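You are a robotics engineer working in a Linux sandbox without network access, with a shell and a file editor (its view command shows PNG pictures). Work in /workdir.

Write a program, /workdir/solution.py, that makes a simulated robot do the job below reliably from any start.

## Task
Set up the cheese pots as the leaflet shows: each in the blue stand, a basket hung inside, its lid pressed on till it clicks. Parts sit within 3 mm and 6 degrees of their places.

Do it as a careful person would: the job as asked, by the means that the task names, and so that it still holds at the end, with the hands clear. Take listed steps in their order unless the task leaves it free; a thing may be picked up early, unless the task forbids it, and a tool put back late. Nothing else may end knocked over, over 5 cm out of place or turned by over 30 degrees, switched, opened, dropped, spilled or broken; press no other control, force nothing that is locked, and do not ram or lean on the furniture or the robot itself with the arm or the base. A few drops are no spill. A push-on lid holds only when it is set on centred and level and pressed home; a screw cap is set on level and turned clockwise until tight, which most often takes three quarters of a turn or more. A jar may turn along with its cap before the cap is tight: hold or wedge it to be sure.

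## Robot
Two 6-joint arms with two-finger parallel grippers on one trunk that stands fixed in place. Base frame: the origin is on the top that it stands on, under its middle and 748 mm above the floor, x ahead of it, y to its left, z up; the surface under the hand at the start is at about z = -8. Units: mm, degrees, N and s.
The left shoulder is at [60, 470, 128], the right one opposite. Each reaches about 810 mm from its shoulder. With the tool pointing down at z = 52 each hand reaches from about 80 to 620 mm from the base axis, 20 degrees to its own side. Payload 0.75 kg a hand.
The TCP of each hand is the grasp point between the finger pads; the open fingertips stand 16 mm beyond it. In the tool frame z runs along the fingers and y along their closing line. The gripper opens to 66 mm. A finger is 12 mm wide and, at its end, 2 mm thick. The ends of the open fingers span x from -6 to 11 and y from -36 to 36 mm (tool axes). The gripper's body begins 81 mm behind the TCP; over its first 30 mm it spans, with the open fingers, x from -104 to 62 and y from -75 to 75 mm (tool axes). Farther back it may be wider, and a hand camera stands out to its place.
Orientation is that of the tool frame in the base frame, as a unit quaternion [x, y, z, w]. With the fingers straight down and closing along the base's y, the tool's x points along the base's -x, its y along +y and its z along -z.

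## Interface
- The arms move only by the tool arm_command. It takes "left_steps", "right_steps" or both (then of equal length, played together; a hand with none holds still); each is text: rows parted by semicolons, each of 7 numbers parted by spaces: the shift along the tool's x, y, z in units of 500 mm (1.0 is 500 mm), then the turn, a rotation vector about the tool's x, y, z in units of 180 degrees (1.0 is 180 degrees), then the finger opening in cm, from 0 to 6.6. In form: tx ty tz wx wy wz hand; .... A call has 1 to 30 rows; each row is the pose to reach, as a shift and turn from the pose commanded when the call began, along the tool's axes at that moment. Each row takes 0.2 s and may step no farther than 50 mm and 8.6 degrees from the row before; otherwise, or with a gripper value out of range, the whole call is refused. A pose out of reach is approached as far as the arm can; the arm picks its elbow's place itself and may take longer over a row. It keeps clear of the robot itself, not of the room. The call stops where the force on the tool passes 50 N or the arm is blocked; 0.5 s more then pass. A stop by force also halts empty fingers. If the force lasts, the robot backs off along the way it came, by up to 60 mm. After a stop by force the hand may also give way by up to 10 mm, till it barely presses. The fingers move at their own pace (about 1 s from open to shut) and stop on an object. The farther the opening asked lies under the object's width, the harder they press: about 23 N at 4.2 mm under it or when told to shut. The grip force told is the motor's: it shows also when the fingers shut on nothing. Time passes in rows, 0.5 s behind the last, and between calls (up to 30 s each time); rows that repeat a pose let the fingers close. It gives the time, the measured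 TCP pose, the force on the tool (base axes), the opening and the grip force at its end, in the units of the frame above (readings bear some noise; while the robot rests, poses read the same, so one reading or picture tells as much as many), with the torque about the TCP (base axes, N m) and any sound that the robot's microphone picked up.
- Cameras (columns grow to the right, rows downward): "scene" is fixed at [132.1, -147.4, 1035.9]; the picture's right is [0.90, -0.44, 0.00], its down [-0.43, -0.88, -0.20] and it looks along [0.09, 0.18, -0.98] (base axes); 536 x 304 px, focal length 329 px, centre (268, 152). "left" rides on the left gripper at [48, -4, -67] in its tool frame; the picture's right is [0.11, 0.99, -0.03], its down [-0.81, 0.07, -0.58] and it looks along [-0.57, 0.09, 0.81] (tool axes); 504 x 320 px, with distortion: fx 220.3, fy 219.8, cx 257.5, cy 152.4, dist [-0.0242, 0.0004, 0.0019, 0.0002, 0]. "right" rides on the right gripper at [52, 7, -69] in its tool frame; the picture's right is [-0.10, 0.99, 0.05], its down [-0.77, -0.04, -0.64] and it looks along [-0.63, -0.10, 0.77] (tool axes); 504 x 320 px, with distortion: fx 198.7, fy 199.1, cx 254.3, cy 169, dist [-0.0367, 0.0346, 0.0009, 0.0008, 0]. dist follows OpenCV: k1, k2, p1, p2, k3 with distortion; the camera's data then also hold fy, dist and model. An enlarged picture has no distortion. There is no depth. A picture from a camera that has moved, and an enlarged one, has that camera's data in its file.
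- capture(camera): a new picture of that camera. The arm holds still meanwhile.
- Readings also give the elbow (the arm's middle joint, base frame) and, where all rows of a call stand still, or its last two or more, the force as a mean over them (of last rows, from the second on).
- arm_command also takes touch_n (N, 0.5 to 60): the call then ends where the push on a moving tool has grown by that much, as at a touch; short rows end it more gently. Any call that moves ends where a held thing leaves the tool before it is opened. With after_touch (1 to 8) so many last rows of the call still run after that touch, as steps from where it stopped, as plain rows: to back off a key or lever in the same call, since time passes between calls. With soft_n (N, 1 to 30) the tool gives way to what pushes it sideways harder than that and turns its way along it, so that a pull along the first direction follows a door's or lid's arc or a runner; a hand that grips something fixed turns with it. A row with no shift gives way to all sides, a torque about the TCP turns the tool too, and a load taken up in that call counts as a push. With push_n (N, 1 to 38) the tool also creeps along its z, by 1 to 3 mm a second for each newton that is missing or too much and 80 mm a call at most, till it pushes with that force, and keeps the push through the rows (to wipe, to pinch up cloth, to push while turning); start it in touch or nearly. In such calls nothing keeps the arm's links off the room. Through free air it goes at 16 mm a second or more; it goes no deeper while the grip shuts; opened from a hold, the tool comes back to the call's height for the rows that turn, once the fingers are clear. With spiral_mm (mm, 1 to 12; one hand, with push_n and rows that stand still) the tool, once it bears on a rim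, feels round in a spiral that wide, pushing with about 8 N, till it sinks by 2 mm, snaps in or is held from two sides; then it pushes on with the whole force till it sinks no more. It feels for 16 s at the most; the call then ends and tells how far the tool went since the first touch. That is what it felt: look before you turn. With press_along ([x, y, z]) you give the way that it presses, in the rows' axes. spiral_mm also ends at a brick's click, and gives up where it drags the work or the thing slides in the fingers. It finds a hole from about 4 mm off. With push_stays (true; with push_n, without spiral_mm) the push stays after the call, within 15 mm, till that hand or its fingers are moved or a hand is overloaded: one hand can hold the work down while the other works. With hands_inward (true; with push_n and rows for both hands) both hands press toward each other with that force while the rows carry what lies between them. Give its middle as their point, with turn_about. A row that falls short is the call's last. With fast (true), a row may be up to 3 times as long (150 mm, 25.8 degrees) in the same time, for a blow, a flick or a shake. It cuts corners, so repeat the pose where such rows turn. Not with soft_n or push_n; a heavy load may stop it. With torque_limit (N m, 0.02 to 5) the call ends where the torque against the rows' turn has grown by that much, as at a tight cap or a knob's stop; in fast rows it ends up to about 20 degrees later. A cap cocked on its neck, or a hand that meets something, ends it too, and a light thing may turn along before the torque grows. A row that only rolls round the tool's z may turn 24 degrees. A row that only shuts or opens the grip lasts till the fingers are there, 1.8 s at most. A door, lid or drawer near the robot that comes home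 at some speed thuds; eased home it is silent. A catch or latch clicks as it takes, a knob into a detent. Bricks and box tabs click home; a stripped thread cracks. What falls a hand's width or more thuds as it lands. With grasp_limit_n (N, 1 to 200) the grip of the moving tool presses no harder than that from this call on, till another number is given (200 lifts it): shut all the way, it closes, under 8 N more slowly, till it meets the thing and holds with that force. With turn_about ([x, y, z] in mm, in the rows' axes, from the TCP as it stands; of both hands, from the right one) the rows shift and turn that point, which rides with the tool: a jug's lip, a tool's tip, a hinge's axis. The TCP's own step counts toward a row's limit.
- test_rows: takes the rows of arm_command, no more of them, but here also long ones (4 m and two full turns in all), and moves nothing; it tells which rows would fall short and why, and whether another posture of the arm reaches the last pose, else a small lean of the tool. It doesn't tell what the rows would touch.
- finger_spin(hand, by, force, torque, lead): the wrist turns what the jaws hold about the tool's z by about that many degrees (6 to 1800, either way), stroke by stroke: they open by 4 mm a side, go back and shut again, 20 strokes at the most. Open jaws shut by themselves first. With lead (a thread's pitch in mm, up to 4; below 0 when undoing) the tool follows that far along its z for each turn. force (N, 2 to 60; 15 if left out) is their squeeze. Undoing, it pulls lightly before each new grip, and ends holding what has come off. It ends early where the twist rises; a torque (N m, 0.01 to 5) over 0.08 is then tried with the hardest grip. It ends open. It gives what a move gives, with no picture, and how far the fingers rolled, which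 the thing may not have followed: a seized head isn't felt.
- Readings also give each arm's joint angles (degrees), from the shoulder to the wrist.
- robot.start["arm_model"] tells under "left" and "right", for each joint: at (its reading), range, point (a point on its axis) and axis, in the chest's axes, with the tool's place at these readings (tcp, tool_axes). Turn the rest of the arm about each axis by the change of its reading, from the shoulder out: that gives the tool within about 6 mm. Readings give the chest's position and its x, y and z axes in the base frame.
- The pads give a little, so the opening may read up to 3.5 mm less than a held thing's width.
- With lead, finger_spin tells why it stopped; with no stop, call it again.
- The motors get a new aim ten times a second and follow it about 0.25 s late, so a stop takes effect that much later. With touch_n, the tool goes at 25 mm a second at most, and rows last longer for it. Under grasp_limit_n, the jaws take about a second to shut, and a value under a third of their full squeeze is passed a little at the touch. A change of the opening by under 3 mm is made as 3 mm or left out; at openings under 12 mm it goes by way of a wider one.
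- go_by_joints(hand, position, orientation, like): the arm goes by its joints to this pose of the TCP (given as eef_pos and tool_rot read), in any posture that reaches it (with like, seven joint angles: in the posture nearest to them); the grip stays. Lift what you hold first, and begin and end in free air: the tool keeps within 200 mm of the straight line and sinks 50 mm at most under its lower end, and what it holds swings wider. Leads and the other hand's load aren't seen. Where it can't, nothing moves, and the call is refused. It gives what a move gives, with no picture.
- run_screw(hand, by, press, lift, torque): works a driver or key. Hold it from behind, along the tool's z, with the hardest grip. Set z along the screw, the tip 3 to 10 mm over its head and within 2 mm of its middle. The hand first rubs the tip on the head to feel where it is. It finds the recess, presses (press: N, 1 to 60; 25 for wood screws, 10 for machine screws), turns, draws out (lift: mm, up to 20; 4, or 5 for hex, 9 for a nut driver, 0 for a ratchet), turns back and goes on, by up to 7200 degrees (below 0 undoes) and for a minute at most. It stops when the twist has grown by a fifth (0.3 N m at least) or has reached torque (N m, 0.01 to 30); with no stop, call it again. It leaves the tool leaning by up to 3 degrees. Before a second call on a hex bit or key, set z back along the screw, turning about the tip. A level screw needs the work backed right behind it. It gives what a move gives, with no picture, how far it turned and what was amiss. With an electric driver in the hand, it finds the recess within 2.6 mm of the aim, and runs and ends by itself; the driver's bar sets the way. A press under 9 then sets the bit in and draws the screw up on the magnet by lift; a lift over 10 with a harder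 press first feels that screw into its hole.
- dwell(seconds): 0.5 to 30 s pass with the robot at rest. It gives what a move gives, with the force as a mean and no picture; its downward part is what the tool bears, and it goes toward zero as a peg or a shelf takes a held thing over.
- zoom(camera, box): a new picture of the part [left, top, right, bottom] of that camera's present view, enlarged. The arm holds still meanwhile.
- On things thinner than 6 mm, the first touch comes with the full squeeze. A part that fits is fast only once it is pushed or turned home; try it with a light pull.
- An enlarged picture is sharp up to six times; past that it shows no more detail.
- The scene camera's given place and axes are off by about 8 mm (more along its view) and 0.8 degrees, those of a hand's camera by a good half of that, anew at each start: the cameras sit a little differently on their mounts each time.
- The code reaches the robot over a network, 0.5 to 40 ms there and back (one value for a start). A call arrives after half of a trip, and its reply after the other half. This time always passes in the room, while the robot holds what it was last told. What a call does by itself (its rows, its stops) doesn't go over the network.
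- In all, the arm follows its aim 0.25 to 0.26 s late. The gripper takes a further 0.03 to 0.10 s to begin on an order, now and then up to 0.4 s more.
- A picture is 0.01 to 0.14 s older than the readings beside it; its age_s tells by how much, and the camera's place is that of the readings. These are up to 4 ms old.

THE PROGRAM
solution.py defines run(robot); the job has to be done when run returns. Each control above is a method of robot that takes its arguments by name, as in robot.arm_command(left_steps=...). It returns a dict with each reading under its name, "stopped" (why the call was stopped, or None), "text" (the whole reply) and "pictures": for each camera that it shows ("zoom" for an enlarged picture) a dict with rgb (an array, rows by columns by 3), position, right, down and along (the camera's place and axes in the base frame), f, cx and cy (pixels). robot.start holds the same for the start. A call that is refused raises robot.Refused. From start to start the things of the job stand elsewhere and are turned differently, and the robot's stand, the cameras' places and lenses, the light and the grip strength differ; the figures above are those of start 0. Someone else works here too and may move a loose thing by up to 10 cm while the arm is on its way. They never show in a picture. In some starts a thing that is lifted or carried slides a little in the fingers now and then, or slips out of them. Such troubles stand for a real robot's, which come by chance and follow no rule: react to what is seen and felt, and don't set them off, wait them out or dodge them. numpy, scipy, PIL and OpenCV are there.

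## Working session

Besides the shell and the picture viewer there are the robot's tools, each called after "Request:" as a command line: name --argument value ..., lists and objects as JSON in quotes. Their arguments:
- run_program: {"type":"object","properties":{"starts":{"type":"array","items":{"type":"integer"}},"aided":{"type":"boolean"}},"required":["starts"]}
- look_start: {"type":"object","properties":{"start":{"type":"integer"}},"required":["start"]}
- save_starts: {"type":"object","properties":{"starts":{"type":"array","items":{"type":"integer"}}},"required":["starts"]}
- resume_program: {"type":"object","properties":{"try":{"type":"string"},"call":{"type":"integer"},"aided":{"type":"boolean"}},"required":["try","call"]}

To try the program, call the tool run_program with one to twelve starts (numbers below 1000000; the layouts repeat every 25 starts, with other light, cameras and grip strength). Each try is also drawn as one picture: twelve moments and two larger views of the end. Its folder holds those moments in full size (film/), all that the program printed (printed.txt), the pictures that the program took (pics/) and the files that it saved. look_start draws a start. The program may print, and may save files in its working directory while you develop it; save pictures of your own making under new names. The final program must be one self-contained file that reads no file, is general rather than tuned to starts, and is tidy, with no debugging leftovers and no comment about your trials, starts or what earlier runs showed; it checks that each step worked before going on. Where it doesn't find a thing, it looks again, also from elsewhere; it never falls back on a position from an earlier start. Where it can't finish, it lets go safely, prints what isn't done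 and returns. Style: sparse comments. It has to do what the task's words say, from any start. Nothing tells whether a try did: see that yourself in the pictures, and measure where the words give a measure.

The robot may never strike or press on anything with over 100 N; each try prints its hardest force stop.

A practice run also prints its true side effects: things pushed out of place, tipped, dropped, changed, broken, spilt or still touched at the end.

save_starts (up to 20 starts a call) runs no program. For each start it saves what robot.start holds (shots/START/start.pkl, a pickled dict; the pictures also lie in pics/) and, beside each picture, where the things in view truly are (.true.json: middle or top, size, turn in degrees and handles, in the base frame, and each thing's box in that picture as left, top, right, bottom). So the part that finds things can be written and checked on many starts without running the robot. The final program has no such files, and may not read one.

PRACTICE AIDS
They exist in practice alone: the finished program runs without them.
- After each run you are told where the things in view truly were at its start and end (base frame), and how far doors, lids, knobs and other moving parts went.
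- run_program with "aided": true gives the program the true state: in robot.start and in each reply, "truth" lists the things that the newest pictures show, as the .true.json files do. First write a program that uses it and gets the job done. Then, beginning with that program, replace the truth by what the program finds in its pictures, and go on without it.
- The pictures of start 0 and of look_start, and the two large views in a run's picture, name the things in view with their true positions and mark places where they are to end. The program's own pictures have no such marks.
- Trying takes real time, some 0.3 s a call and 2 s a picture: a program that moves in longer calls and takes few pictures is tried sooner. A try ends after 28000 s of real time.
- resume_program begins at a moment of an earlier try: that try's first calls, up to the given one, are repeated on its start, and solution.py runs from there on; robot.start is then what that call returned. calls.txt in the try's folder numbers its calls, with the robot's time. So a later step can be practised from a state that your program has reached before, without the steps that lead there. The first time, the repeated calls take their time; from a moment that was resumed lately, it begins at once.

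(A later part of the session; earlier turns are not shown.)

View /workdir/runs/036_start209/film.png

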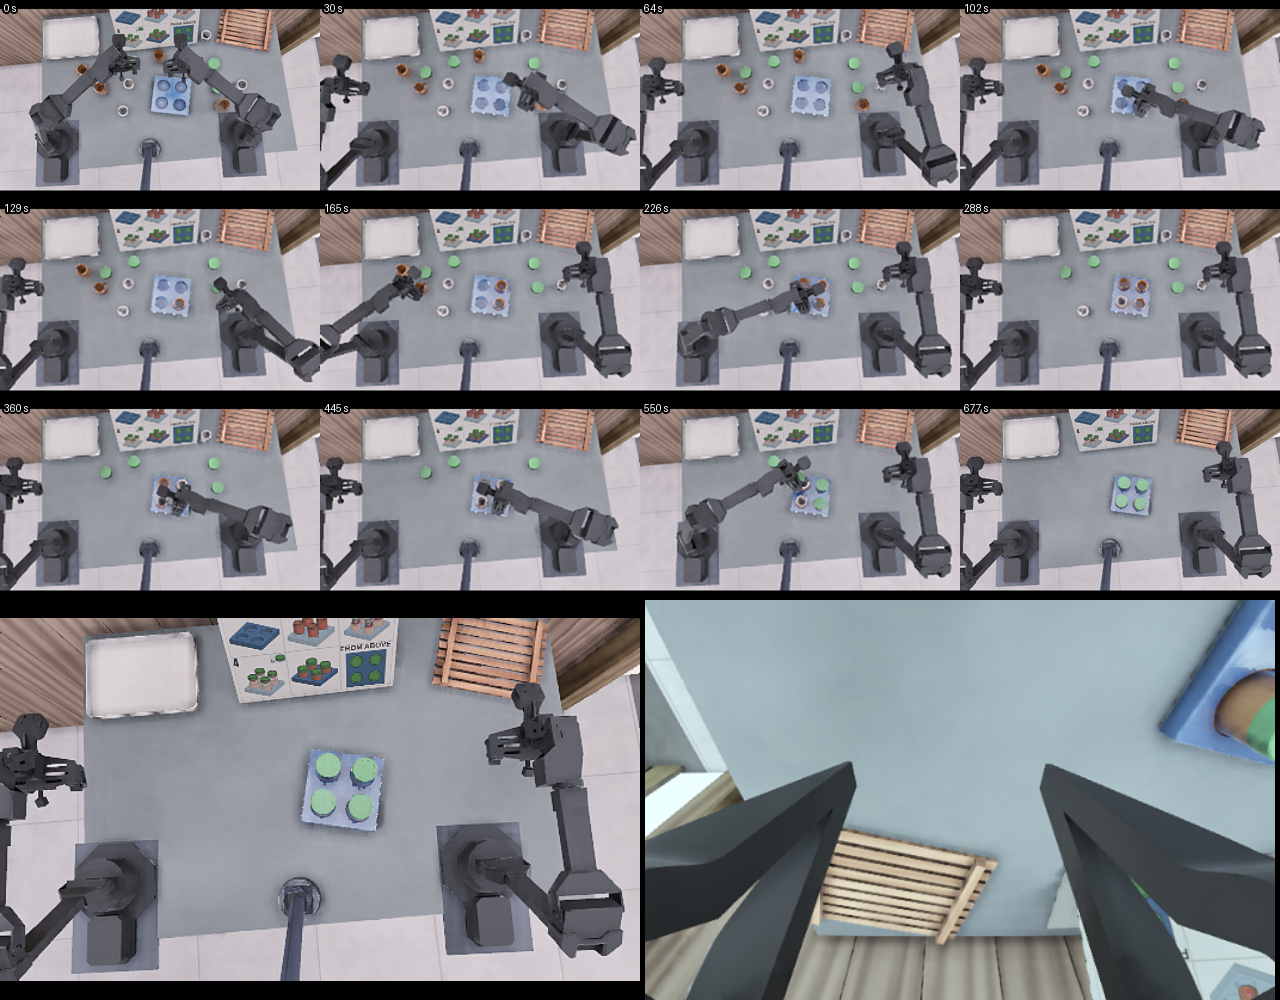

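View /workdir/runs/036_start201/film.png

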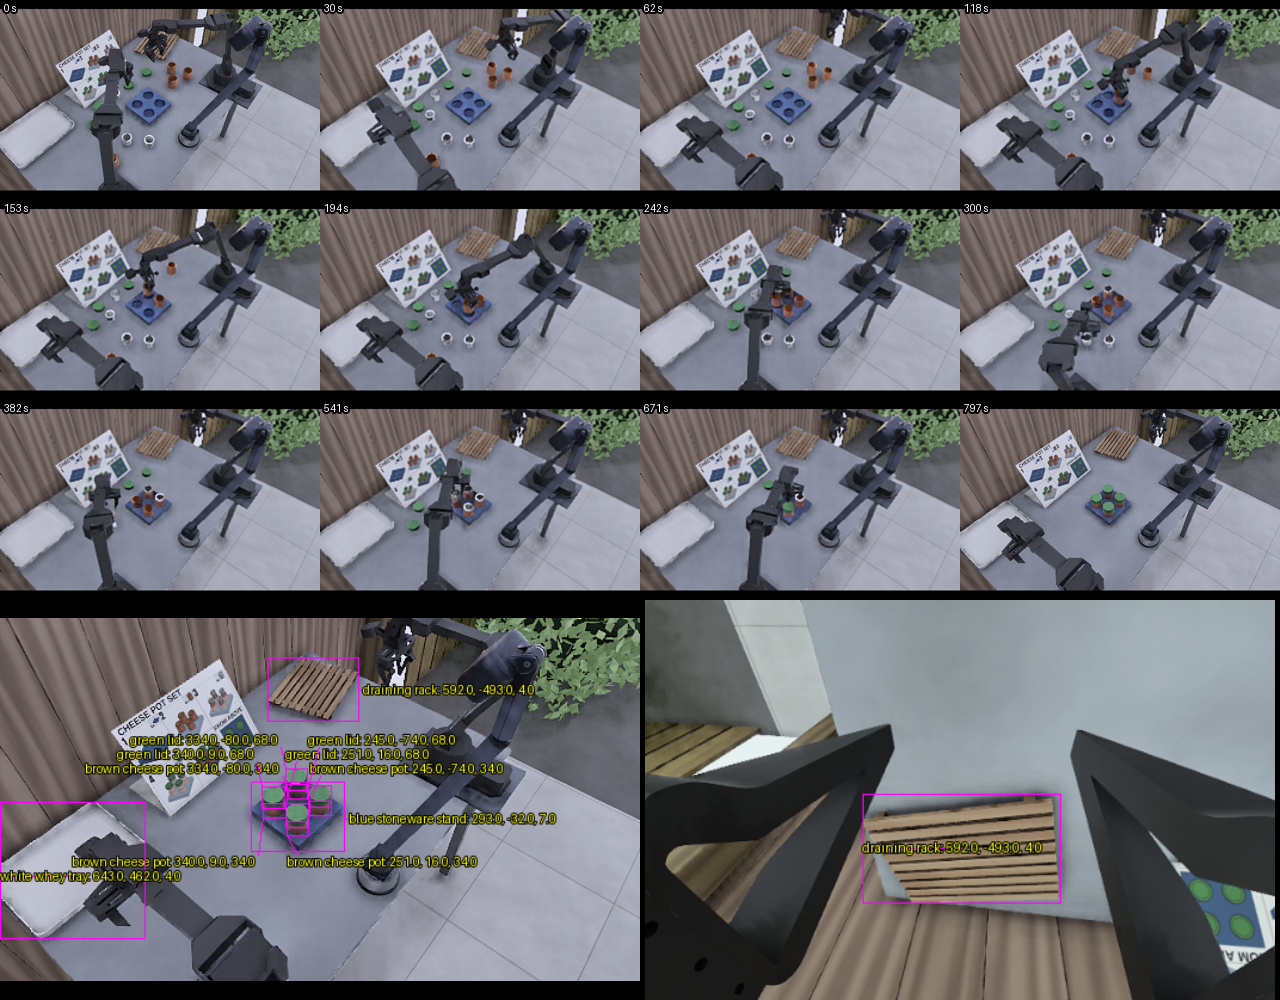

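View /workdir/runs/036_start210/film.png

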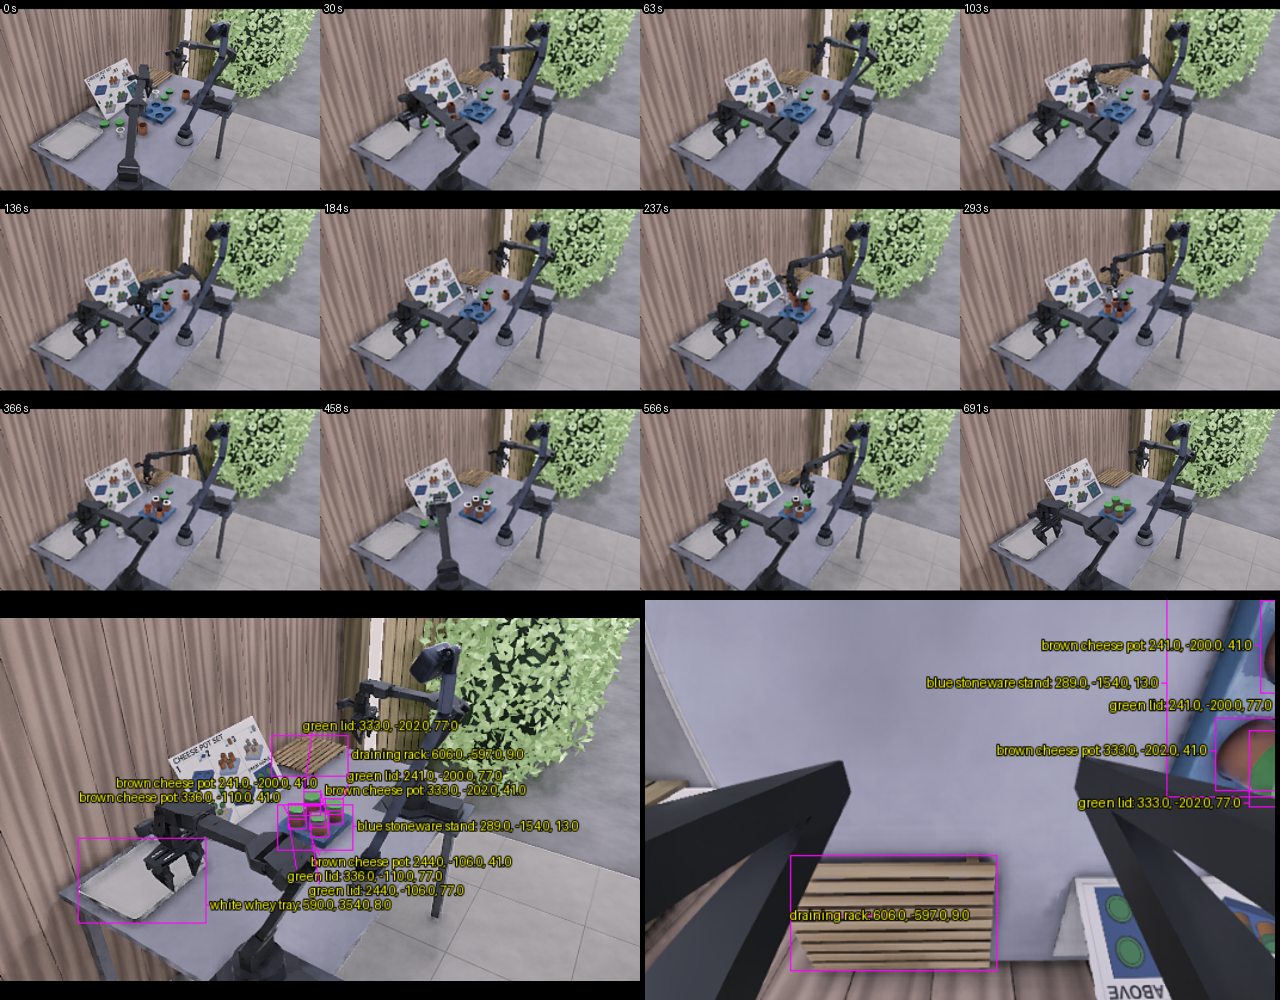

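Request:
run_program --starts '[212,213,214,215,216,217,218,219,220,221,222,223]'

```text
start 212: the program ran to its end; ended at 629 s after 339 calls; force stops 0; side effects: none; picture: runs/037_start212/film.png
truly, at the start (base frame, mm): blue stoneware stand middle [325.0, -8.0, 5.0], turned -65.0 degrees; brown cheese pot middle [145.0, 27.0, 21.0], turned 162.0 degrees; white draining basket middle [115.0, -232.0, 15.0], turned 84.0 degrees; brown cheese pot middle [86.0, 174.0, 21.0], turned -13.0 degrees; white draining basket middle [506.0, -3.0, 15.0], turned 0.0 degrees; brown cheese pot middle [283.0, -332.0, 21.0], turned -152.0 degrees; white draining basket middle [222.0, -240.0, 15.0], turned 157.0 degrees; brown cheese pot middle [192.0, 270.0, 21.0], turned -35.0 degrees; white draining basket middle [345.0, -310.0, 15.0], turned -121.0 degrees; green lid middle [411.0, 114.0, 2.0], turned -71.0 degrees; green lid middle [175.0, 143.0, 2.0], turned -47.0 degrees; green lid middle [451.0, -170.0, 2.0], turned 18.0 degrees; green lid middle [505.0, -294.0, 2.0], turned 87.0 degrees; cheese pot leaflet middle [638.0, 68.0, 118.0], turned -87.0 degrees
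truly, at the end (base frame, mm): blue stoneware stand middle [328.0, -10.0, 5.0], turned -64.0 degrees; brown cheese pot middle [309.0, -66.0, 30.0], turned 147.0 degrees; brown cheese pot middle [272.0, 9.0, 30.0], turned -8.0 degrees; brown cheese pot middle [382.0, -30.0, 30.0], turned -129.0 degrees; brown cheese pot middle [346.0, 45.0, 30.0], turned -31.0 degrees; green lid middle [272.0, 9.0, 62.0], turned -131.0 degrees; green lid middle [346.0, 45.0, 62.0], turned -32.0 degrees; green lid middle [309.0, -66.0, 62.0], turned 44.0 degrees; green lid middle [382.0, -30.0, 62.0], turned 120.0 degrees; white whey tray middle [535.0, 458.0, 2.0], turned -86.0 degrees
Done: all pots are set up.

start 213: the program ran to its end; ended at 639 s after 339 calls; force stops 0; side effects: none; picture: runs/037_start213/film.png
truly, at the start (base frame, mm): blue stoneware stand middle [221.0, 4.0, 11.0], turned -84.0 degrees; brown cheese pot middle [304.0, -286.0, 28.0], turned 108.0 degrees; white draining basket middle [372.0, -1.0, 22.0], turned 132.0 degrees; brown cheese pot middle [147.0, 254.0, 28.0], turned -134.0 degrees; white draining basket middle [162.0, 164.0, 22.0], turned 75.0 degrees; brown cheese pot middle [391.0, -148.0, 28.0], turned 109.0 degrees; white draining basket middle [86.0, -315.0, 22.0], turned -145.0 degrees; brown cheese pot middle [292.0, 198.0, 28.0], turned 121.0 degrees; white draining basket middle [51.0, -128.0, 22.0], turned -21.0 degrees; green lid middle [416.0, 119.0, 8.0], turned 18.0 degrees; green lid middle [351.0, 350.0, 8.0], turned -7.0 degrees; green lid middle [288.0, -403.0, 8.0], turned 177.0 degrees; green lid middle [298.0, -201.0, 8.0], turned 107.0 degrees; cheese pot leaflet middle [587.0, -5.0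, 132.0], turned -86.0 degrees
truly, at the end (base frame, mm): blue stoneware stand middle [222.0, 4.0, 11.0], turned -84.0 degrees; brown cheese pot middle [182.0, -45.0, 38.0], turned 142.0 degrees; brown cheese pot middle [172.0, 44.0, 38.0], turned -123.0 degrees; brown cheese pot middle [271.0, -35.0, 38.0], turned 125.0 degrees; brown cheese pot middle [262.0, 53.0, 38.0], turned 107.0 degrees; green lid middle [271.0, -35.0, 73.0], turned -6.0 degrees; green lid middle [262.0, 53.0, 73.0], turned -50.0 degrees; green lid middle [172.0, 44.0, 73.0], turned -121.0 degrees; green lid middle [182.0, -45.0, 73.0], turned 133.0 degrees; white whey tray middle [534.0, 472.0, 7.0], turned -86.0 degrees; draining rack middle [591.0, -500.0, 7.0], turned -90.0 degrees
Done: all pots are set up.

start 214: the program ran to its end; ended at 800 s after 386 calls; force stops 0; side effects: none; picture: runs/037_start214/film.png
truly, at the start (base frame, mm): blue stoneware stand middle [278.0, -154.0, 13.0], turned -18.0 degrees; brown cheese pot middle [368.0, 198.0, 28.0], turned 160.0 degrees; white draining basket middle [251.0, 259.0, 23.0], turned -19.0 degrees; brown cheese pot middle [299.0, -473.0, 28.0], turned 5.0 degrees; white draining basket middle [475.0, -68.0, 23.0], turned -128.0 degrees; brown cheese pot middle [267.0, -325.0, 28.0], turned -78.0 degrees; white draining basket middle [163.0, -347.0, 23.0], turned 140.0 degrees; brown cheese pot middle [126.0, 230.0, 28.0], turned 65.0 degrees; white draining basket middle [238.0, 114.0, 23.0], turned 62.0 degrees; green lid middle [398.0, 116.0, 10.0], turned 54.0 degrees; green lid middle [358.0, 38.0, 10.0], turned 81.0 degrees; green lid middle [488.0, -203.0, 10.0], turned 177.0 degrees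; green lid middle [442.0, -379.0, 10.0], turned -83.0 degrees; white whey tray middle [597.0, 408.0, 10.0], turned -88.0 degrees; draining rack middle [576.0, -532.0, 10.0], turned -134.0 degrees
truly, at the end (base frame, mm): blue stoneware stand middle [279.0, -156.0, 13.0], turned -19.0 degrees; brown cheese pot middle [254.0, -104.0, 38.0], turned 129.0 degrees; brown cheese pot middle [228.0, -181.0, 38.0], turned 62.0 degrees; white draining basket middle [228.0, -181.0, 52.0], turned -112.0 degrees; brown cheese pot middle [305.0, -207.0, 38.0], turned -68.0 degrees; white draining basket middle [330.0, -131.0, 52.0], turned 140.0 degrees; brown cheese pot middle [331.0, -131.0, 38.0], turned 73.0 degrees; white draining basket middle [305.0, -207.0, 52.0], turned 35.0 degrees; green lid middle [254.0, -104.0, 69.0], turned 26.0 degrees; green lid middle [305.0, -208.0, 70.0], turned 67.0 degrees; green lid middle [228.0, -181.0, 69.0], turned -155.0 degrees; green lid middle [331.0, -131.0, 69.0], turned -45.0 degrees; draining rack middle [576.0, -532.0, 10.0], turned -134.0 degrees; white whey tray middle [597.0, 408.0, 10.0], turned -88.0 degrees
Setback: the basket is not where it was
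Done: all pots are set up.

start 215: the program ran to its end; ended at 643 s after 349 calls; force stops 0; side effects: none; picture: runs/037_start215/film.png
truly, at the start (base frame, mm): blue stoneware stand middle [330.0, -29.0, 8.0], turned -104.0 degrees; brown cheese pot middle [467.0, 103.0, 25.0], turned 105.0 degrees; white draining basket middle [444.0, 227.0, 19.0], turned 76.0 degrees; brown cheese pot middle [274.0, -223.0, 25.0], turned 22.0 degrees; white draining basket middle [105.0, -113.0, 19.0], turned 22.0 degrees; brown cheese pot middle [304.0, 180.0, 25.0], turned -61.0 degrees; white draining basket middle [354.0, -254.0, 19.0], turned -161.0 degrees; brown cheese pot middle [233.0, 122.0, 25.0], turned -148.0 degrees; white draining basket middle [394.0, -439.0, 19.0], turned 67.0 degrees; green lid middle [264.0, 371.0, 5.0], turned -34.0 degrees; green lid middle [381.0, 385.0, 5.0], turned 91.0 degrees; green lid middle [501.0, -38.0, 5.0], turned 42.0 degrees; green lid middle [141.0, -332.0, 5.0], turned -77.0 degrees; cheese pot leaflet middle [664.0, -33.0, 118.0], turned -91.0 degrees
truly, at the end (base frame, mm): blue stoneware stand middle [330.0, -29.0, 8.0], turned -104.0 degrees; brown cheese pot middle [383.0, 3.0, 35.0], turned 92.0 degrees; brown cheese pot middle [362.0, -82.0, 35.0], turned 28.0 degrees; brown cheese pot middle [298.0, 24.0, 35.0], turned -73.0 degrees; brown cheese pot middle [277.0, -61.0, 35.0], turned -151.0 degrees; green lid middle [298.0, 24.0, 69.0], turned -70.0 degrees; green lid middle [277.0, -61.0, 69.0], turned 36.0 degrees; green lid middle [383.0, 3.0, 69.0], turned 54.0 degrees; green lid middle [362.0, -82.0, 69.0], turned -84.0 degrees; white whey tray middle [593.0,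 431.0, 5.0], turned -74.0 degrees; draining rack middle [625.0, -488.0, 5.0], turned -98.0 degrees
Done: all pots are set up.

start 216: the program ran to its end; ended at 677 s after 358 calls; force stops 0; side effects: none; picture: runs/037_start216/film.png
truly, at the start (base frame, mm): blue stoneware stand middle [210.0, -67.0, 9.0], turned -100.0 degrees; brown cheese pot middle [327.0, 207.0, 26.0], turned 164.0 degrees; white draining basket middle [196.0, -289.0, 20.0], turned -79.0 degrees; brown cheese pot middle [35.0, 158.0, 26.0], turned -85.0 degrees; white draining basket middle [211.0, -426.0, 20.0], turned -16.0 degrees; brown cheese pot middle [236.0, 174.0, 26.0], turned -98.0 degrees; white draining basket middle [10.0, -114.0, 20.0], turned 98.0 degrees; brown cheese pot middle [166.0, 126.0, 26.0], turned -130.0 degrees; white draining basket middle [26.0, -298.0, 20.0], turned 60.0 degrees; green lid middle [398.0, 15.0, 5.0], turned 97.0 degrees; green lid middle [400.0, -78.0, 5.0], turned 1.0 degrees; green lid middle [301.0, -275.0, 5.0], turned 79.0 degrees; green lid middle [332.0, -408.0, 5.0], turned 14.0 degrees; white whey tray middle [532.0, 371.0, 5.0], turned -85.0 degrees; draining rack middle [522.0, -516.0, 5.0], turned -100.0 degrees; cheese pot leaflet middle [588.0, -83.0, 118.0], turned -94.0 degrees
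truly, at the end (base frame, mm): blue stoneware stand middle [211.0, -65.0, 9.0], turned -99.0 degrees; brown cheese pot middle [174.0, -15.0, 36.0], turned 132.0 degrees; brown cheese pot middle [159.0, -103.0, 36.0], turned -69.0 degrees; brown cheese pot middle [262.0, -28.0, 36.0], turned -107.0 degrees; brown cheese pot middle [248.0, -117.0, 36.0], turned -148.0 degrees; green lid middle [159.0, -103.0, 71.0], turned 50.0 degrees; green lid middle [248.0, -117.0, 71.0], turned 33.0 degrees; green lid middle [262.0, -28.0, 71.0], turned 105.0 degrees; green lid middle [174.0, -15.0, 71.0], turned 77.0 degrees; draining rack middle [522.0, -516.0, 5.0], turned -100.0 degrees; white whey tray middle [532.0, 371.0, 5.0], turned -85.0 degrees
Done: all pots are set up.

start 217: the program ran to its end; ended at 685 s after 358 calls; force stops 0; side effects: none; picture: runs/037_start217/film.png
truly, at the start (base frame, mm): blue stoneware stand middle [181.0, -9.0, 5.0], turned 89.0 degrees; brown cheese pot middle [387.0, -180.0, 23.0], turned 63.0 degrees; white draining basket middle [467.0, 120.0, 16.0], turned 124.0 degrees; brown cheese pot middle [263.0, -241.0, 23.0], turned 103.0 degrees; white draining basket middle [188.0, 265.0, 16.0], turned 121.0 degrees; brown cheese pot middle [205.0, 160.0, 23.0], turned -175.0 degrees; white draining basket middle [445.0, -40.0, 16.0], turned 144.0 degrees; brown cheese pot middle [62.0, -177.0, 23.0], turned -65.0 degrees; white draining basket middle [324.0, 386.0, 16.0], turned 19.0 degrees; green lid middle [405.0, 249.0, 2.0], turned 143.0 degrees; green lid middle [418.0, 348.0, 2.0], turned 169.0 degrees; green lid middle [319.0, -308.0, 2.0], turned 7.0 degrees; green lid middle [466.0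, -281.0, 2.0], turned -172.0 degrees; cheese pot leaflet middle [636.0, 3.0, 115.0], turned -94.0 degrees; draining rack middle [585.0, -490.0, 2.0], turned -93.0 degrees
truly, at the end (base frame, mm): blue stoneware stand middle [181.0, -9.0, 5.0], turned 89.0 degrees; brown cheese pot middle [135.0, -52.0, 33.0], turned 105.0 degrees; brown cheese pot middle [137.0, 36.0, 33.0], turned 121.0 degrees; brown cheese pot middle [224.0, -53.0, 33.0], turned 175.0 degrees; brown cheese pot middle [226.0, 35.0, 33.0], turned -84.0 degrees; green lid middle [135.0, -52.0, 67.0], turned 93.0 degrees; green lid middle [224.0, -53.0, 67.0], turned 114.0 degrees; green lid middle [137.0, 36.0, 67.0], turned 57.0 degrees; green lid middle [226.0, 35.0, 67.0], turned -124.0 degrees; draining rack middle [585.0, -490.0, 2.0], turned -93.0 degrees; white whey tray middle [632.0, 469.0, 2.0], turned -93.0 degrees
Setback: the pot is not where it was
Done: all pots are set up.

start 218: the program ran to its end; ended at 700 s after 367 calls; force stops 0; side effects: none; picture: runs/037_start218/film.png
truly, at the start (base frame, mm): blue stoneware stand middle [251.0, 104.0, 9.0], turned -55.0 degrees; brown cheese pot middle [259.0, 486.0, 26.0], turned -116.0 degrees; white draining basket middle [358.0, 303.0, 20.0], turned -94.0 degrees; brown cheese pot middle [379.0, -200.0, 26.0], turned -162.0 degrees; white draining basket middle [503.0, -75.0, 20.0], turned -94.0 degrees; brown cheese pot middle [368.0, 456.0, 26.0], turned -10.0 degrees; white draining basket middle [331.0, -110.0, 20.0], turned 51.0 degrees; brown cheese pot middle [225.0, -119.0, 26.0], turned -9.0 degrees; white draining basket middle [305.0, 542.0, 20.0], turned 158.0 degrees;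 green lid middle [446.0, 137.0, 6.0], turned -161.0 degrees; green lid middle [164.0, 346.0, 6.0], turned -123.0 degrees; green lid middle [456.0, 54.0, 6.0], turned 139.0 degrees; green lid middle [142.0, -193.0, 6.0], turned -61.0 degrees; cheese pot leaflet middle [618.0, 278.0, 121.0], turned -84.0 degrees; draining rack middle [621.0, -320.0, 7.0], turned -97.0 degrees
truly, at the end (base frame, mm): blue stoneware stand middle [254.0, 101.0, 9.0], turned -55.0 degrees; brown cheese pot middle [264.0, 159.0, 35.0], turned -178.0 degrees; brown cheese pot middle [194.0, 112.0, 35.0], turned -122.0 degrees; brown cheese pot middle [312.0, 90.0, 35.0], turned -62.0 degrees; white draining basket middle [243.0, 43.0, 51.0], turned 66.0 degrees; brown cheese pot middle [244.0, 43.0, 35.0], turned -4.0 degrees; green lid middle [312.0, 90.0, 68.0], turned -176.0 degrees; green lid middle [194.0, 112.0, 68.0], turned -142.0 degrees; green lid middle [264.0, 159.0, 68.0], turned 129.0 degrees; green lid middle [244.0, 43.0, 68.0], turned -63.0 degrees; white whey tray middle [539.0, 649.0, 6.0], turned -82.0 degrees; cheese pot leaflet middle [618.0, 278.0, 121.0], turned -84.0 degrees; draining rack middle [621.0, -320.0, 7.0], turned -97.0 degrees
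Done: all pots are set up.

start 219: the program ran to its end; ended at 633 s after 330 calls; force stops 0; side effects: none; picture: runs/037_start219/film.png
truly, at the start (base frame, mm): blue stoneware stand middle [335.0, -62.0, 9.0], turned -99.0 degrees; brown cheese pot middle [341.0, 229.0, 27.0], turned -140.0 degrees; white draining basket middle [205.0, -433.0, 21.0], turned -53.0 degrees; brown cheese pot middle [201.0, 236.0, 27.0], turned -169.0 degrees; white draining basket middle [121.0, -297.0, 21.0], turned 3.0 degrees; brown cheese pot middle [292.0, 125.0, 27.0], turned 134.0 degrees; white draining basket middle [487.0, -123.0, 21.0], turned 16.0 degrees; brown cheese pot middle [172.0, 58.0, 27.0], turned 46.0 degrees; white draining basket middle [157.0, -166.0, 21.0], turned -64.0 degrees; green lid middle [419.0, 84.0, 5.0], turned -100.0 degrees; green lid middle [549.0, 190.0, 5.0], turned 78.0 degrees; green lid middle [355.0, -353.0, 5.0], turned 80.0 degrees; green lid middle [442.0, -416.0, 5.0], turned 18.0 degrees; cheese pot leaflet middle [645.0, -83.0, 124.0], turned -89.0 degrees
truly, at the end (base frame, mm): blue stoneware stand middle [335.0, -62.0, 9.0], turned -99.0 degrees; brown cheese pot middle [281.0, -103.0, 38.0], turned -168.0 degrees; brown cheese pot middle [295.0, -8.0, 38.0], turned -174.0 degrees; brown cheese pot middle [390.0, -22.0, 38.0], turned 134.0 degrees; brown cheese pot middle [374.0, -116.0, 38.0], turned 17.0 degrees; green lid middle [295.0, -8.0, 75.0], turned -118.0 degrees; green lid middle [281.0, -103.0, 75.0], turned 39.0 degrees; green lid middle [374.0, -116.0, 75.0], turned 108.0 degrees; green lid middle [390.0, -22.0, 75.0], turned 64.0 degrees; white whey tray middle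 [603.0, 406.0, 5.0], turned -89.0 degrees; draining rack middle [638.0, -516.0, 4.0], turned -83.0 degrees
Done: all pots are set up.

start 220: the program ran to its end; ended at 721 s after 375 calls; force stops 0; side effects: none; picture: runs/037_start220/film.png
truly, at the start (base frame, mm): blue stoneware stand middle [100.0, -171.0, 6.0], turned -103.0 degrees; brown cheese pot middle [240.0, -198.0, 23.0], turned 51.0 degrees; white draining basket middle [136.0, 107.0, 17.0], turned 87.0 degrees; brown cheese pot middle [104.0, 283.0, 23.0], turned -122.0 degrees; white draining basket middle [-104.0, -219.0, 17.0], turned 35.0 degrees; brown cheese pot middle [234.0, -294.0, 23.0], turned 56.0 degrees; white draining basket middle [115.0, -319.0, 17.0], turned -176.0 degrees; brown cheese pot middle [218.0, 217.0, 23.0], turned 134.0 degrees; white draining basket middle [-17.0, 115.0, 17.0], turned -101.0 degrees; green lid middle [240.0, 44.0, 3.0], turned -175.0 degrees; green lid middle [275.0, 153.0, 3.0], turned -87.0 degrees; green lid middle [203.0, -383.0, 3.0], turned -3.0 degrees; green lid middle [245.0, -470.0, 3.0], turned -15.0 degrees; cheese pot leaflet middle [448.0, -129.0, 133.0], turned -94.0 degrees; draining rack middle [362.0, -581.0, 3.0], turned -125.0 degrees; white whey tray middle [474.0, 336.0, 4.0], turned -95.0 degrees
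truly, at the end (base frame, mm): blue stoneware stand middle [100.0, -172.0, 6.0], turned -103.0 degrees; brown cheese pot middle [133.0, -224.0, 33.0], turned 45.0 degrees; brown cheese pot middle [67.0, -119.0, 33.0], turned -176.0 degrees; brown cheese pot middle [48.0, -205.0, 33.0], turned 107.0 degrees; brown cheese pot middle [152.0, -140.0, 33.0], turned 120.0 degrees; green lid middle [48.0, -205.0, 66.0], turned -152.0 degrees; green lid middle [67.0, -119.0, 66.0], turned -160.0 degrees; green lid middle [152.0, -140.0, 66.0], turned 41.0 degrees; green lid middle [133.0, -224.0, 66.0], turned 61.0 degrees; draining rack middle [362.0, -581.0, 3.0], turned -125.0 degrees; white whey tray middle [474.0, 336.0, 4.0], turned -95.0 degrees; cheese pot leaflet middle [448.0, -129.0, 133.0], turned -94.0 degrees
Done: all pots are set up.

start 221: the program ran to its end; ended at 670 s after 358 calls; force stops 0; side effects: none; picture: runs/037_start221/film.png
truly, at the start (base frame, mm): blue stoneware stand middle [241.0, 11.0, 6.0], turned -116.0 degrees; brown cheese pot middle [42.0, -222.0, 23.0], turned -80.0 degrees; white draining basket middle [432.0, 253.0, 17.0], turned -30.0 degrees; brown cheese pot middle [307.0, -218.0, 23.0], turned 128.0 degrees; white draining basket middle [218.0, -370.0, 17.0], turned -150.0 degrees; brown cheese pot middle [56.0, 107.0, 23.0], turned 3.0 degrees; white draining basket middle [411.0, -41.0, 17.0], turned 52.0 degrees; brown cheese pot middle [298.0, 251.0, 23.0], turned -84.0 degrees; white draining basket middle [102.0, 229.0, 17.0], turned 175.0 degrees; green lid middle [406.0, 84.0, 3.0], turned 55.0 degrees; green lid middle [216.0, 351.0, 3.0], turned 176.0 degrees; green lid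 middle [159.0, -193.0, 3.0], turned -75.0 degrees; green lid middle [374.0, -295.0, 3.0], turned -47.0 degrees; cheese pot leaflet middle [573.0, -88.0, 127.0], turned -86.0 degrees
truly, at the end (base frame, mm): blue stoneware stand middle [241.0, 10.0, 6.0], turned -116.0 degrees; brown cheese pot middle [299.0, 29.0, 33.0], turned -112.0 degrees; brown cheese pot middle [261.0, -49.0, 33.0], turned 144.0 degrees; brown cheese pot middle [222.0, 67.0, 33.0], turned 22.0 degrees; brown cheese pot middle [183.0, -9.0, 33.0], turned -117.0 degrees; green lid middle [261.0, -49.0, 66.0], turned 12.0 degrees; green lid middle [183.0, -9.0, 66.0], turned 138.0 degrees; green lid middle [299.0, 29.0, 66.0], turned -82.0 degrees; green lid middle [222.0, 67.0, 66.0], turned -5.0 degrees; draining rack middle [562.0, -508.0, 3.0], turned -90.0 degrees; white whey tray middle [557.0, 452.0, 3.0], turned -90.0 degrees
Setback: the pot is not where it was
Done: all pots are set up.

start 222: the program ran to its end; ended at 1053 s after 504 calls; force stops 0; side effects: none; picture: runs/037_start222/film.png
truly, at the start (base frame, mm): blue stoneware stand middle [264.0, -138.0, 12.0], turned -90.0 degrees; brown cheese pot middle [630.0, 73.0, 29.0], turned 128.0 degrees; white draining basket middle [355.0, -482.0, 23.0], turned 60.0 degrees; brown cheese pot middle [305.0, 166.0, 29.0], turned 66.0 degrees; white draining basket middle [453.0, 57.0, 23.0], turned -143.0 degrees; brown cheese pot middle [291.0, -315.0, 29.0], turned 117.0 degrees; white draining basket middle [207.0, 254.0, 23.0], turned 79.0 degrees; brown cheese pot middle [454.0, -346.0, 29.0], turned 42.0 degrees; white draining basket middle [218.0, -438.0, 23.0], turned -116.0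 degrees; green lid middle [196.0, 64.0, 8.0], turned 19.0 degrees; green lid middle [297.0, 76.0, 8.0], turned -81.0 degrees; green lid middle [455.0, -263.0, 8.0], turned 101.0 degrees; green lid middle [439.0, -108.0, 8.0], turned -72.0 degrees; cheese pot leaflet middle [639.0, -192.0, 133.0], turned -94.0 degrees
truly, at the end (base frame, mm): blue stoneware stand middle [264.0, -138.0, 12.0], turned -90.0 degrees; brown cheese pot middle [310.0, -93.0, 40.0], turned 53.0 degrees; white draining basket middle [218.0, -182.0, 56.0], turned 121.0 degrees; brown cheese pot middle [219.0, -93.0, 40.0], turned 32.0 degrees; white draining basket middle [311.0, -92.0, 56.0], turned -162.0 degrees; brown cheese pot middle [219.0, -183.0, 40.0], turned 143.0 degrees; white draining basket middle [219.0, -92.0, 56.0], turned 62.0 degrees; brown cheese pot middle [310.0, -184.0, 40.0], turned 73.0 degrees; white draining basket middle [309.0, -184.0, 56.0], turned -79.0 degrees; green lid middle [219.0, -183.0, 75.0], turned 4.0 degrees; green lid middle [310.0, -184.0, 75.0], turned -98.0 degrees; green lid middle [219.0, -93.0, 75.0], turned 139.0 degrees; green lid middle [310.0, -93.0, 75.0], turned -62.0 degrees; draining rack middle [573.0, -598.0, 7.0], turned -102.0 degrees
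Setback: the pot is not where it was
Done: all pots are set up.

start 223: the program ran to its end; ended at 631 s after 342 calls; force stops 0; side effects: none; picture: runs/037_start223/film.png
truly, at the start (base frame, mm): blue stoneware stand middle [342.0, -117.0, 5.0], turned -88.0 degrees; brown cheese pot middle [364.0, 215.0, 22.0], turned 79.0 degrees; white draining basket middle [83.0, -259.0, 16.0], turned -158.0 degrees; brown cheese pot middle [116.0, -90.0, 22.0], turned -164.0 degrees; white draining basket middle [156.0, -164.0, 16.0], turned -4.0 degrees; brown cheese pot middle [254.0, 192.0, 22.0], turned -4.0 degrees; white draining basket middle [439.0, -300.0, 16.0], turned -54.0 degrees; brown cheese pot middle [379.0, -447.0, 22.0], turned -61.0 degrees; white draining basket middle [340.0, 284.0, 16.0], turned -63.0 degrees; green lid middle [510.0, -14.0, 1.0], turned -75.0 degrees; green lid middle [426.0, 116.0, 1.0], turned 29.0 degrees; green lid middle [503.0, -126.0, 1.0], turned 68.0 degrees; green lid middle [326.0, -262.0, 1.0], turned -165.0 degrees; white whey tray middle [606.0, 393.0, 1.0], turned -90.0 degrees; draining rack middle [657.0, -553.0, 0.0], turned -78.0 degrees
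truly, at the end (base frame, mm): blue stoneware stand middle [342.0, -118.0, 5.0], turned -88.0 degrees; brown cheese pot middle [295.0, -75.0, 33.0], turned 51.0 degrees; brown cheese pot middle [298.0, -165.0, 33.0], turned 166.0 degrees; brown cheese pot middle [387.0, -72.0, 33.0], turned -7.0 degrees; brown cheese pot middle [389.0, -162.0, 33.0], turned -22.0 degrees; green lid middle [389.0, -162.0, 68.0], turned -79.0 degrees; green lid middle [295.0, -75.0, 68.0], turned 6.0 degrees; green lid middle [298.0, -165.0, 68.0], turned 83.0 degrees; green lid middle [387.0, -72.0, 68.0], turned -173.0 degrees; white whey tray middle [606.0, 393.0, 1.0], turned -90.0 degrees; draining rack middle [657.0, -553.0, 0.0], turned -78.0 degrees
Done: all pots are set up.
```

```bash
cd /workdir && cmp solution.py dev/final_b.py && cmp solution.py runs/037_start223/solution.py && cmp solution.py runs/036_start200/solution.py && echo "tested file is in place"; python3 - <<'E'
import numpy as np
D={200:(300,2,-85,340,49,347,-38,260,-44,253,40),201:(293,-32,-94,245,-74,334,-80,251,16,340,9),202:(230,-80,0,276,-126,275,-34,184,-34,185,-125),
203:(250,-34,-94,300,9,292,-83,209,16,202,-76),204:(252,-143,-97,292,-195,303,-103,200,-183,212,-91),205:(254,-86,-95,204,-128,297,-136,305,-44,212,-36),
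206:(298,-45,-89,251,-94,346,-92,344,3,249,2),207:(274,67,91,316,110,231,110,232,24,317,24),208:(223,33,-94,271,74,176,-9,265,-15,182,80),
210:(289,-154,-92,333,-202,336,-110,244,-106,241,-200),211:(277,-74,-92,317,-117,320,-34,236,-32,233,-114),212:(328,-10,-64,309,-66,272,9,382,-30,346,45),
213:(222,4,-84,182,-45,172,44,271,-35,262,53),214:(279,-156,-19,254,-104,228,-181,305,-207,331,-131),215:(330,-29,-104,383,3,362,-82,298,24,277,-61),
216:(211,-65,-99,174,-15,159,-103,262,-28,248,-117),217:(181,-9,89,135,-52,137,36,224,-53,226,35),218:(254,101,-55,264,159,194,112,312,90,244,43),
219:(335,-62,-99,281,-103,295,-8,390,-22,374,-116),220:(100,-172,-103,133,-224,67,-119,48,-205,152,-140),221:(241,10,-116,299,29,261,-49,222,67,183,-9),
222:(264,-138,-90,310,-93,219,-93,219,-183,310,-184),223:(342,-118,-88,295,-75,298,-165,387,-72,389,-162)}
out={}
for k,v in D.items():
    p=np.array(v[3:]).reshape(4,2)-v[:2]; a=np.radians(v[2]); p=p@np.array([[np.cos(a),-np.sin(a)],[np.sin(a),np.cos(a)]])
    out[k]=round(float(np.linalg.norm(abs(p)-abs(p).mean(),axis=1).max()),1)
print(out,max(out.values()))
E
```

```text
tested file is in place
{200: 1.3, 201: 0.9, 202: 0.9, 203: 1.9, 204: 0.6, 205: 0.9, 206: 0.9, 207: 1.1, 208: 0.9, 210: 1.4, 211: 1.4, 212: 1.6, 213: 0.9, 214: 1.0, 215: 0.1, 216: 1.3, 217: 1.1, 218: 1.6, 219: 1.5, 220: 0.8, 221: 1.2, 222: 0.9, 223: 1.5} 1.9
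```

View /workdir/runs/037_start222/film.png

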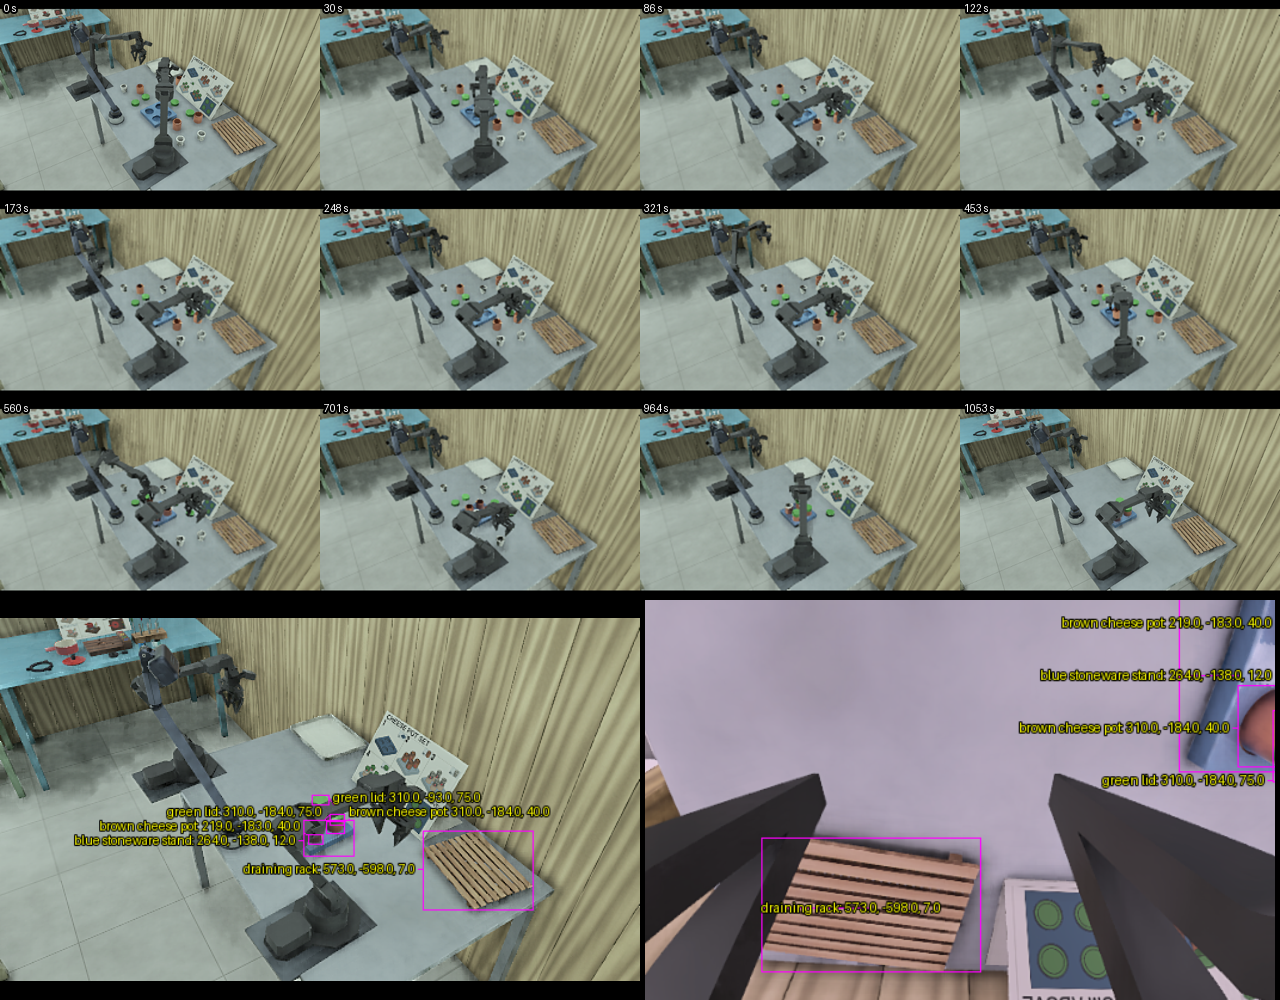

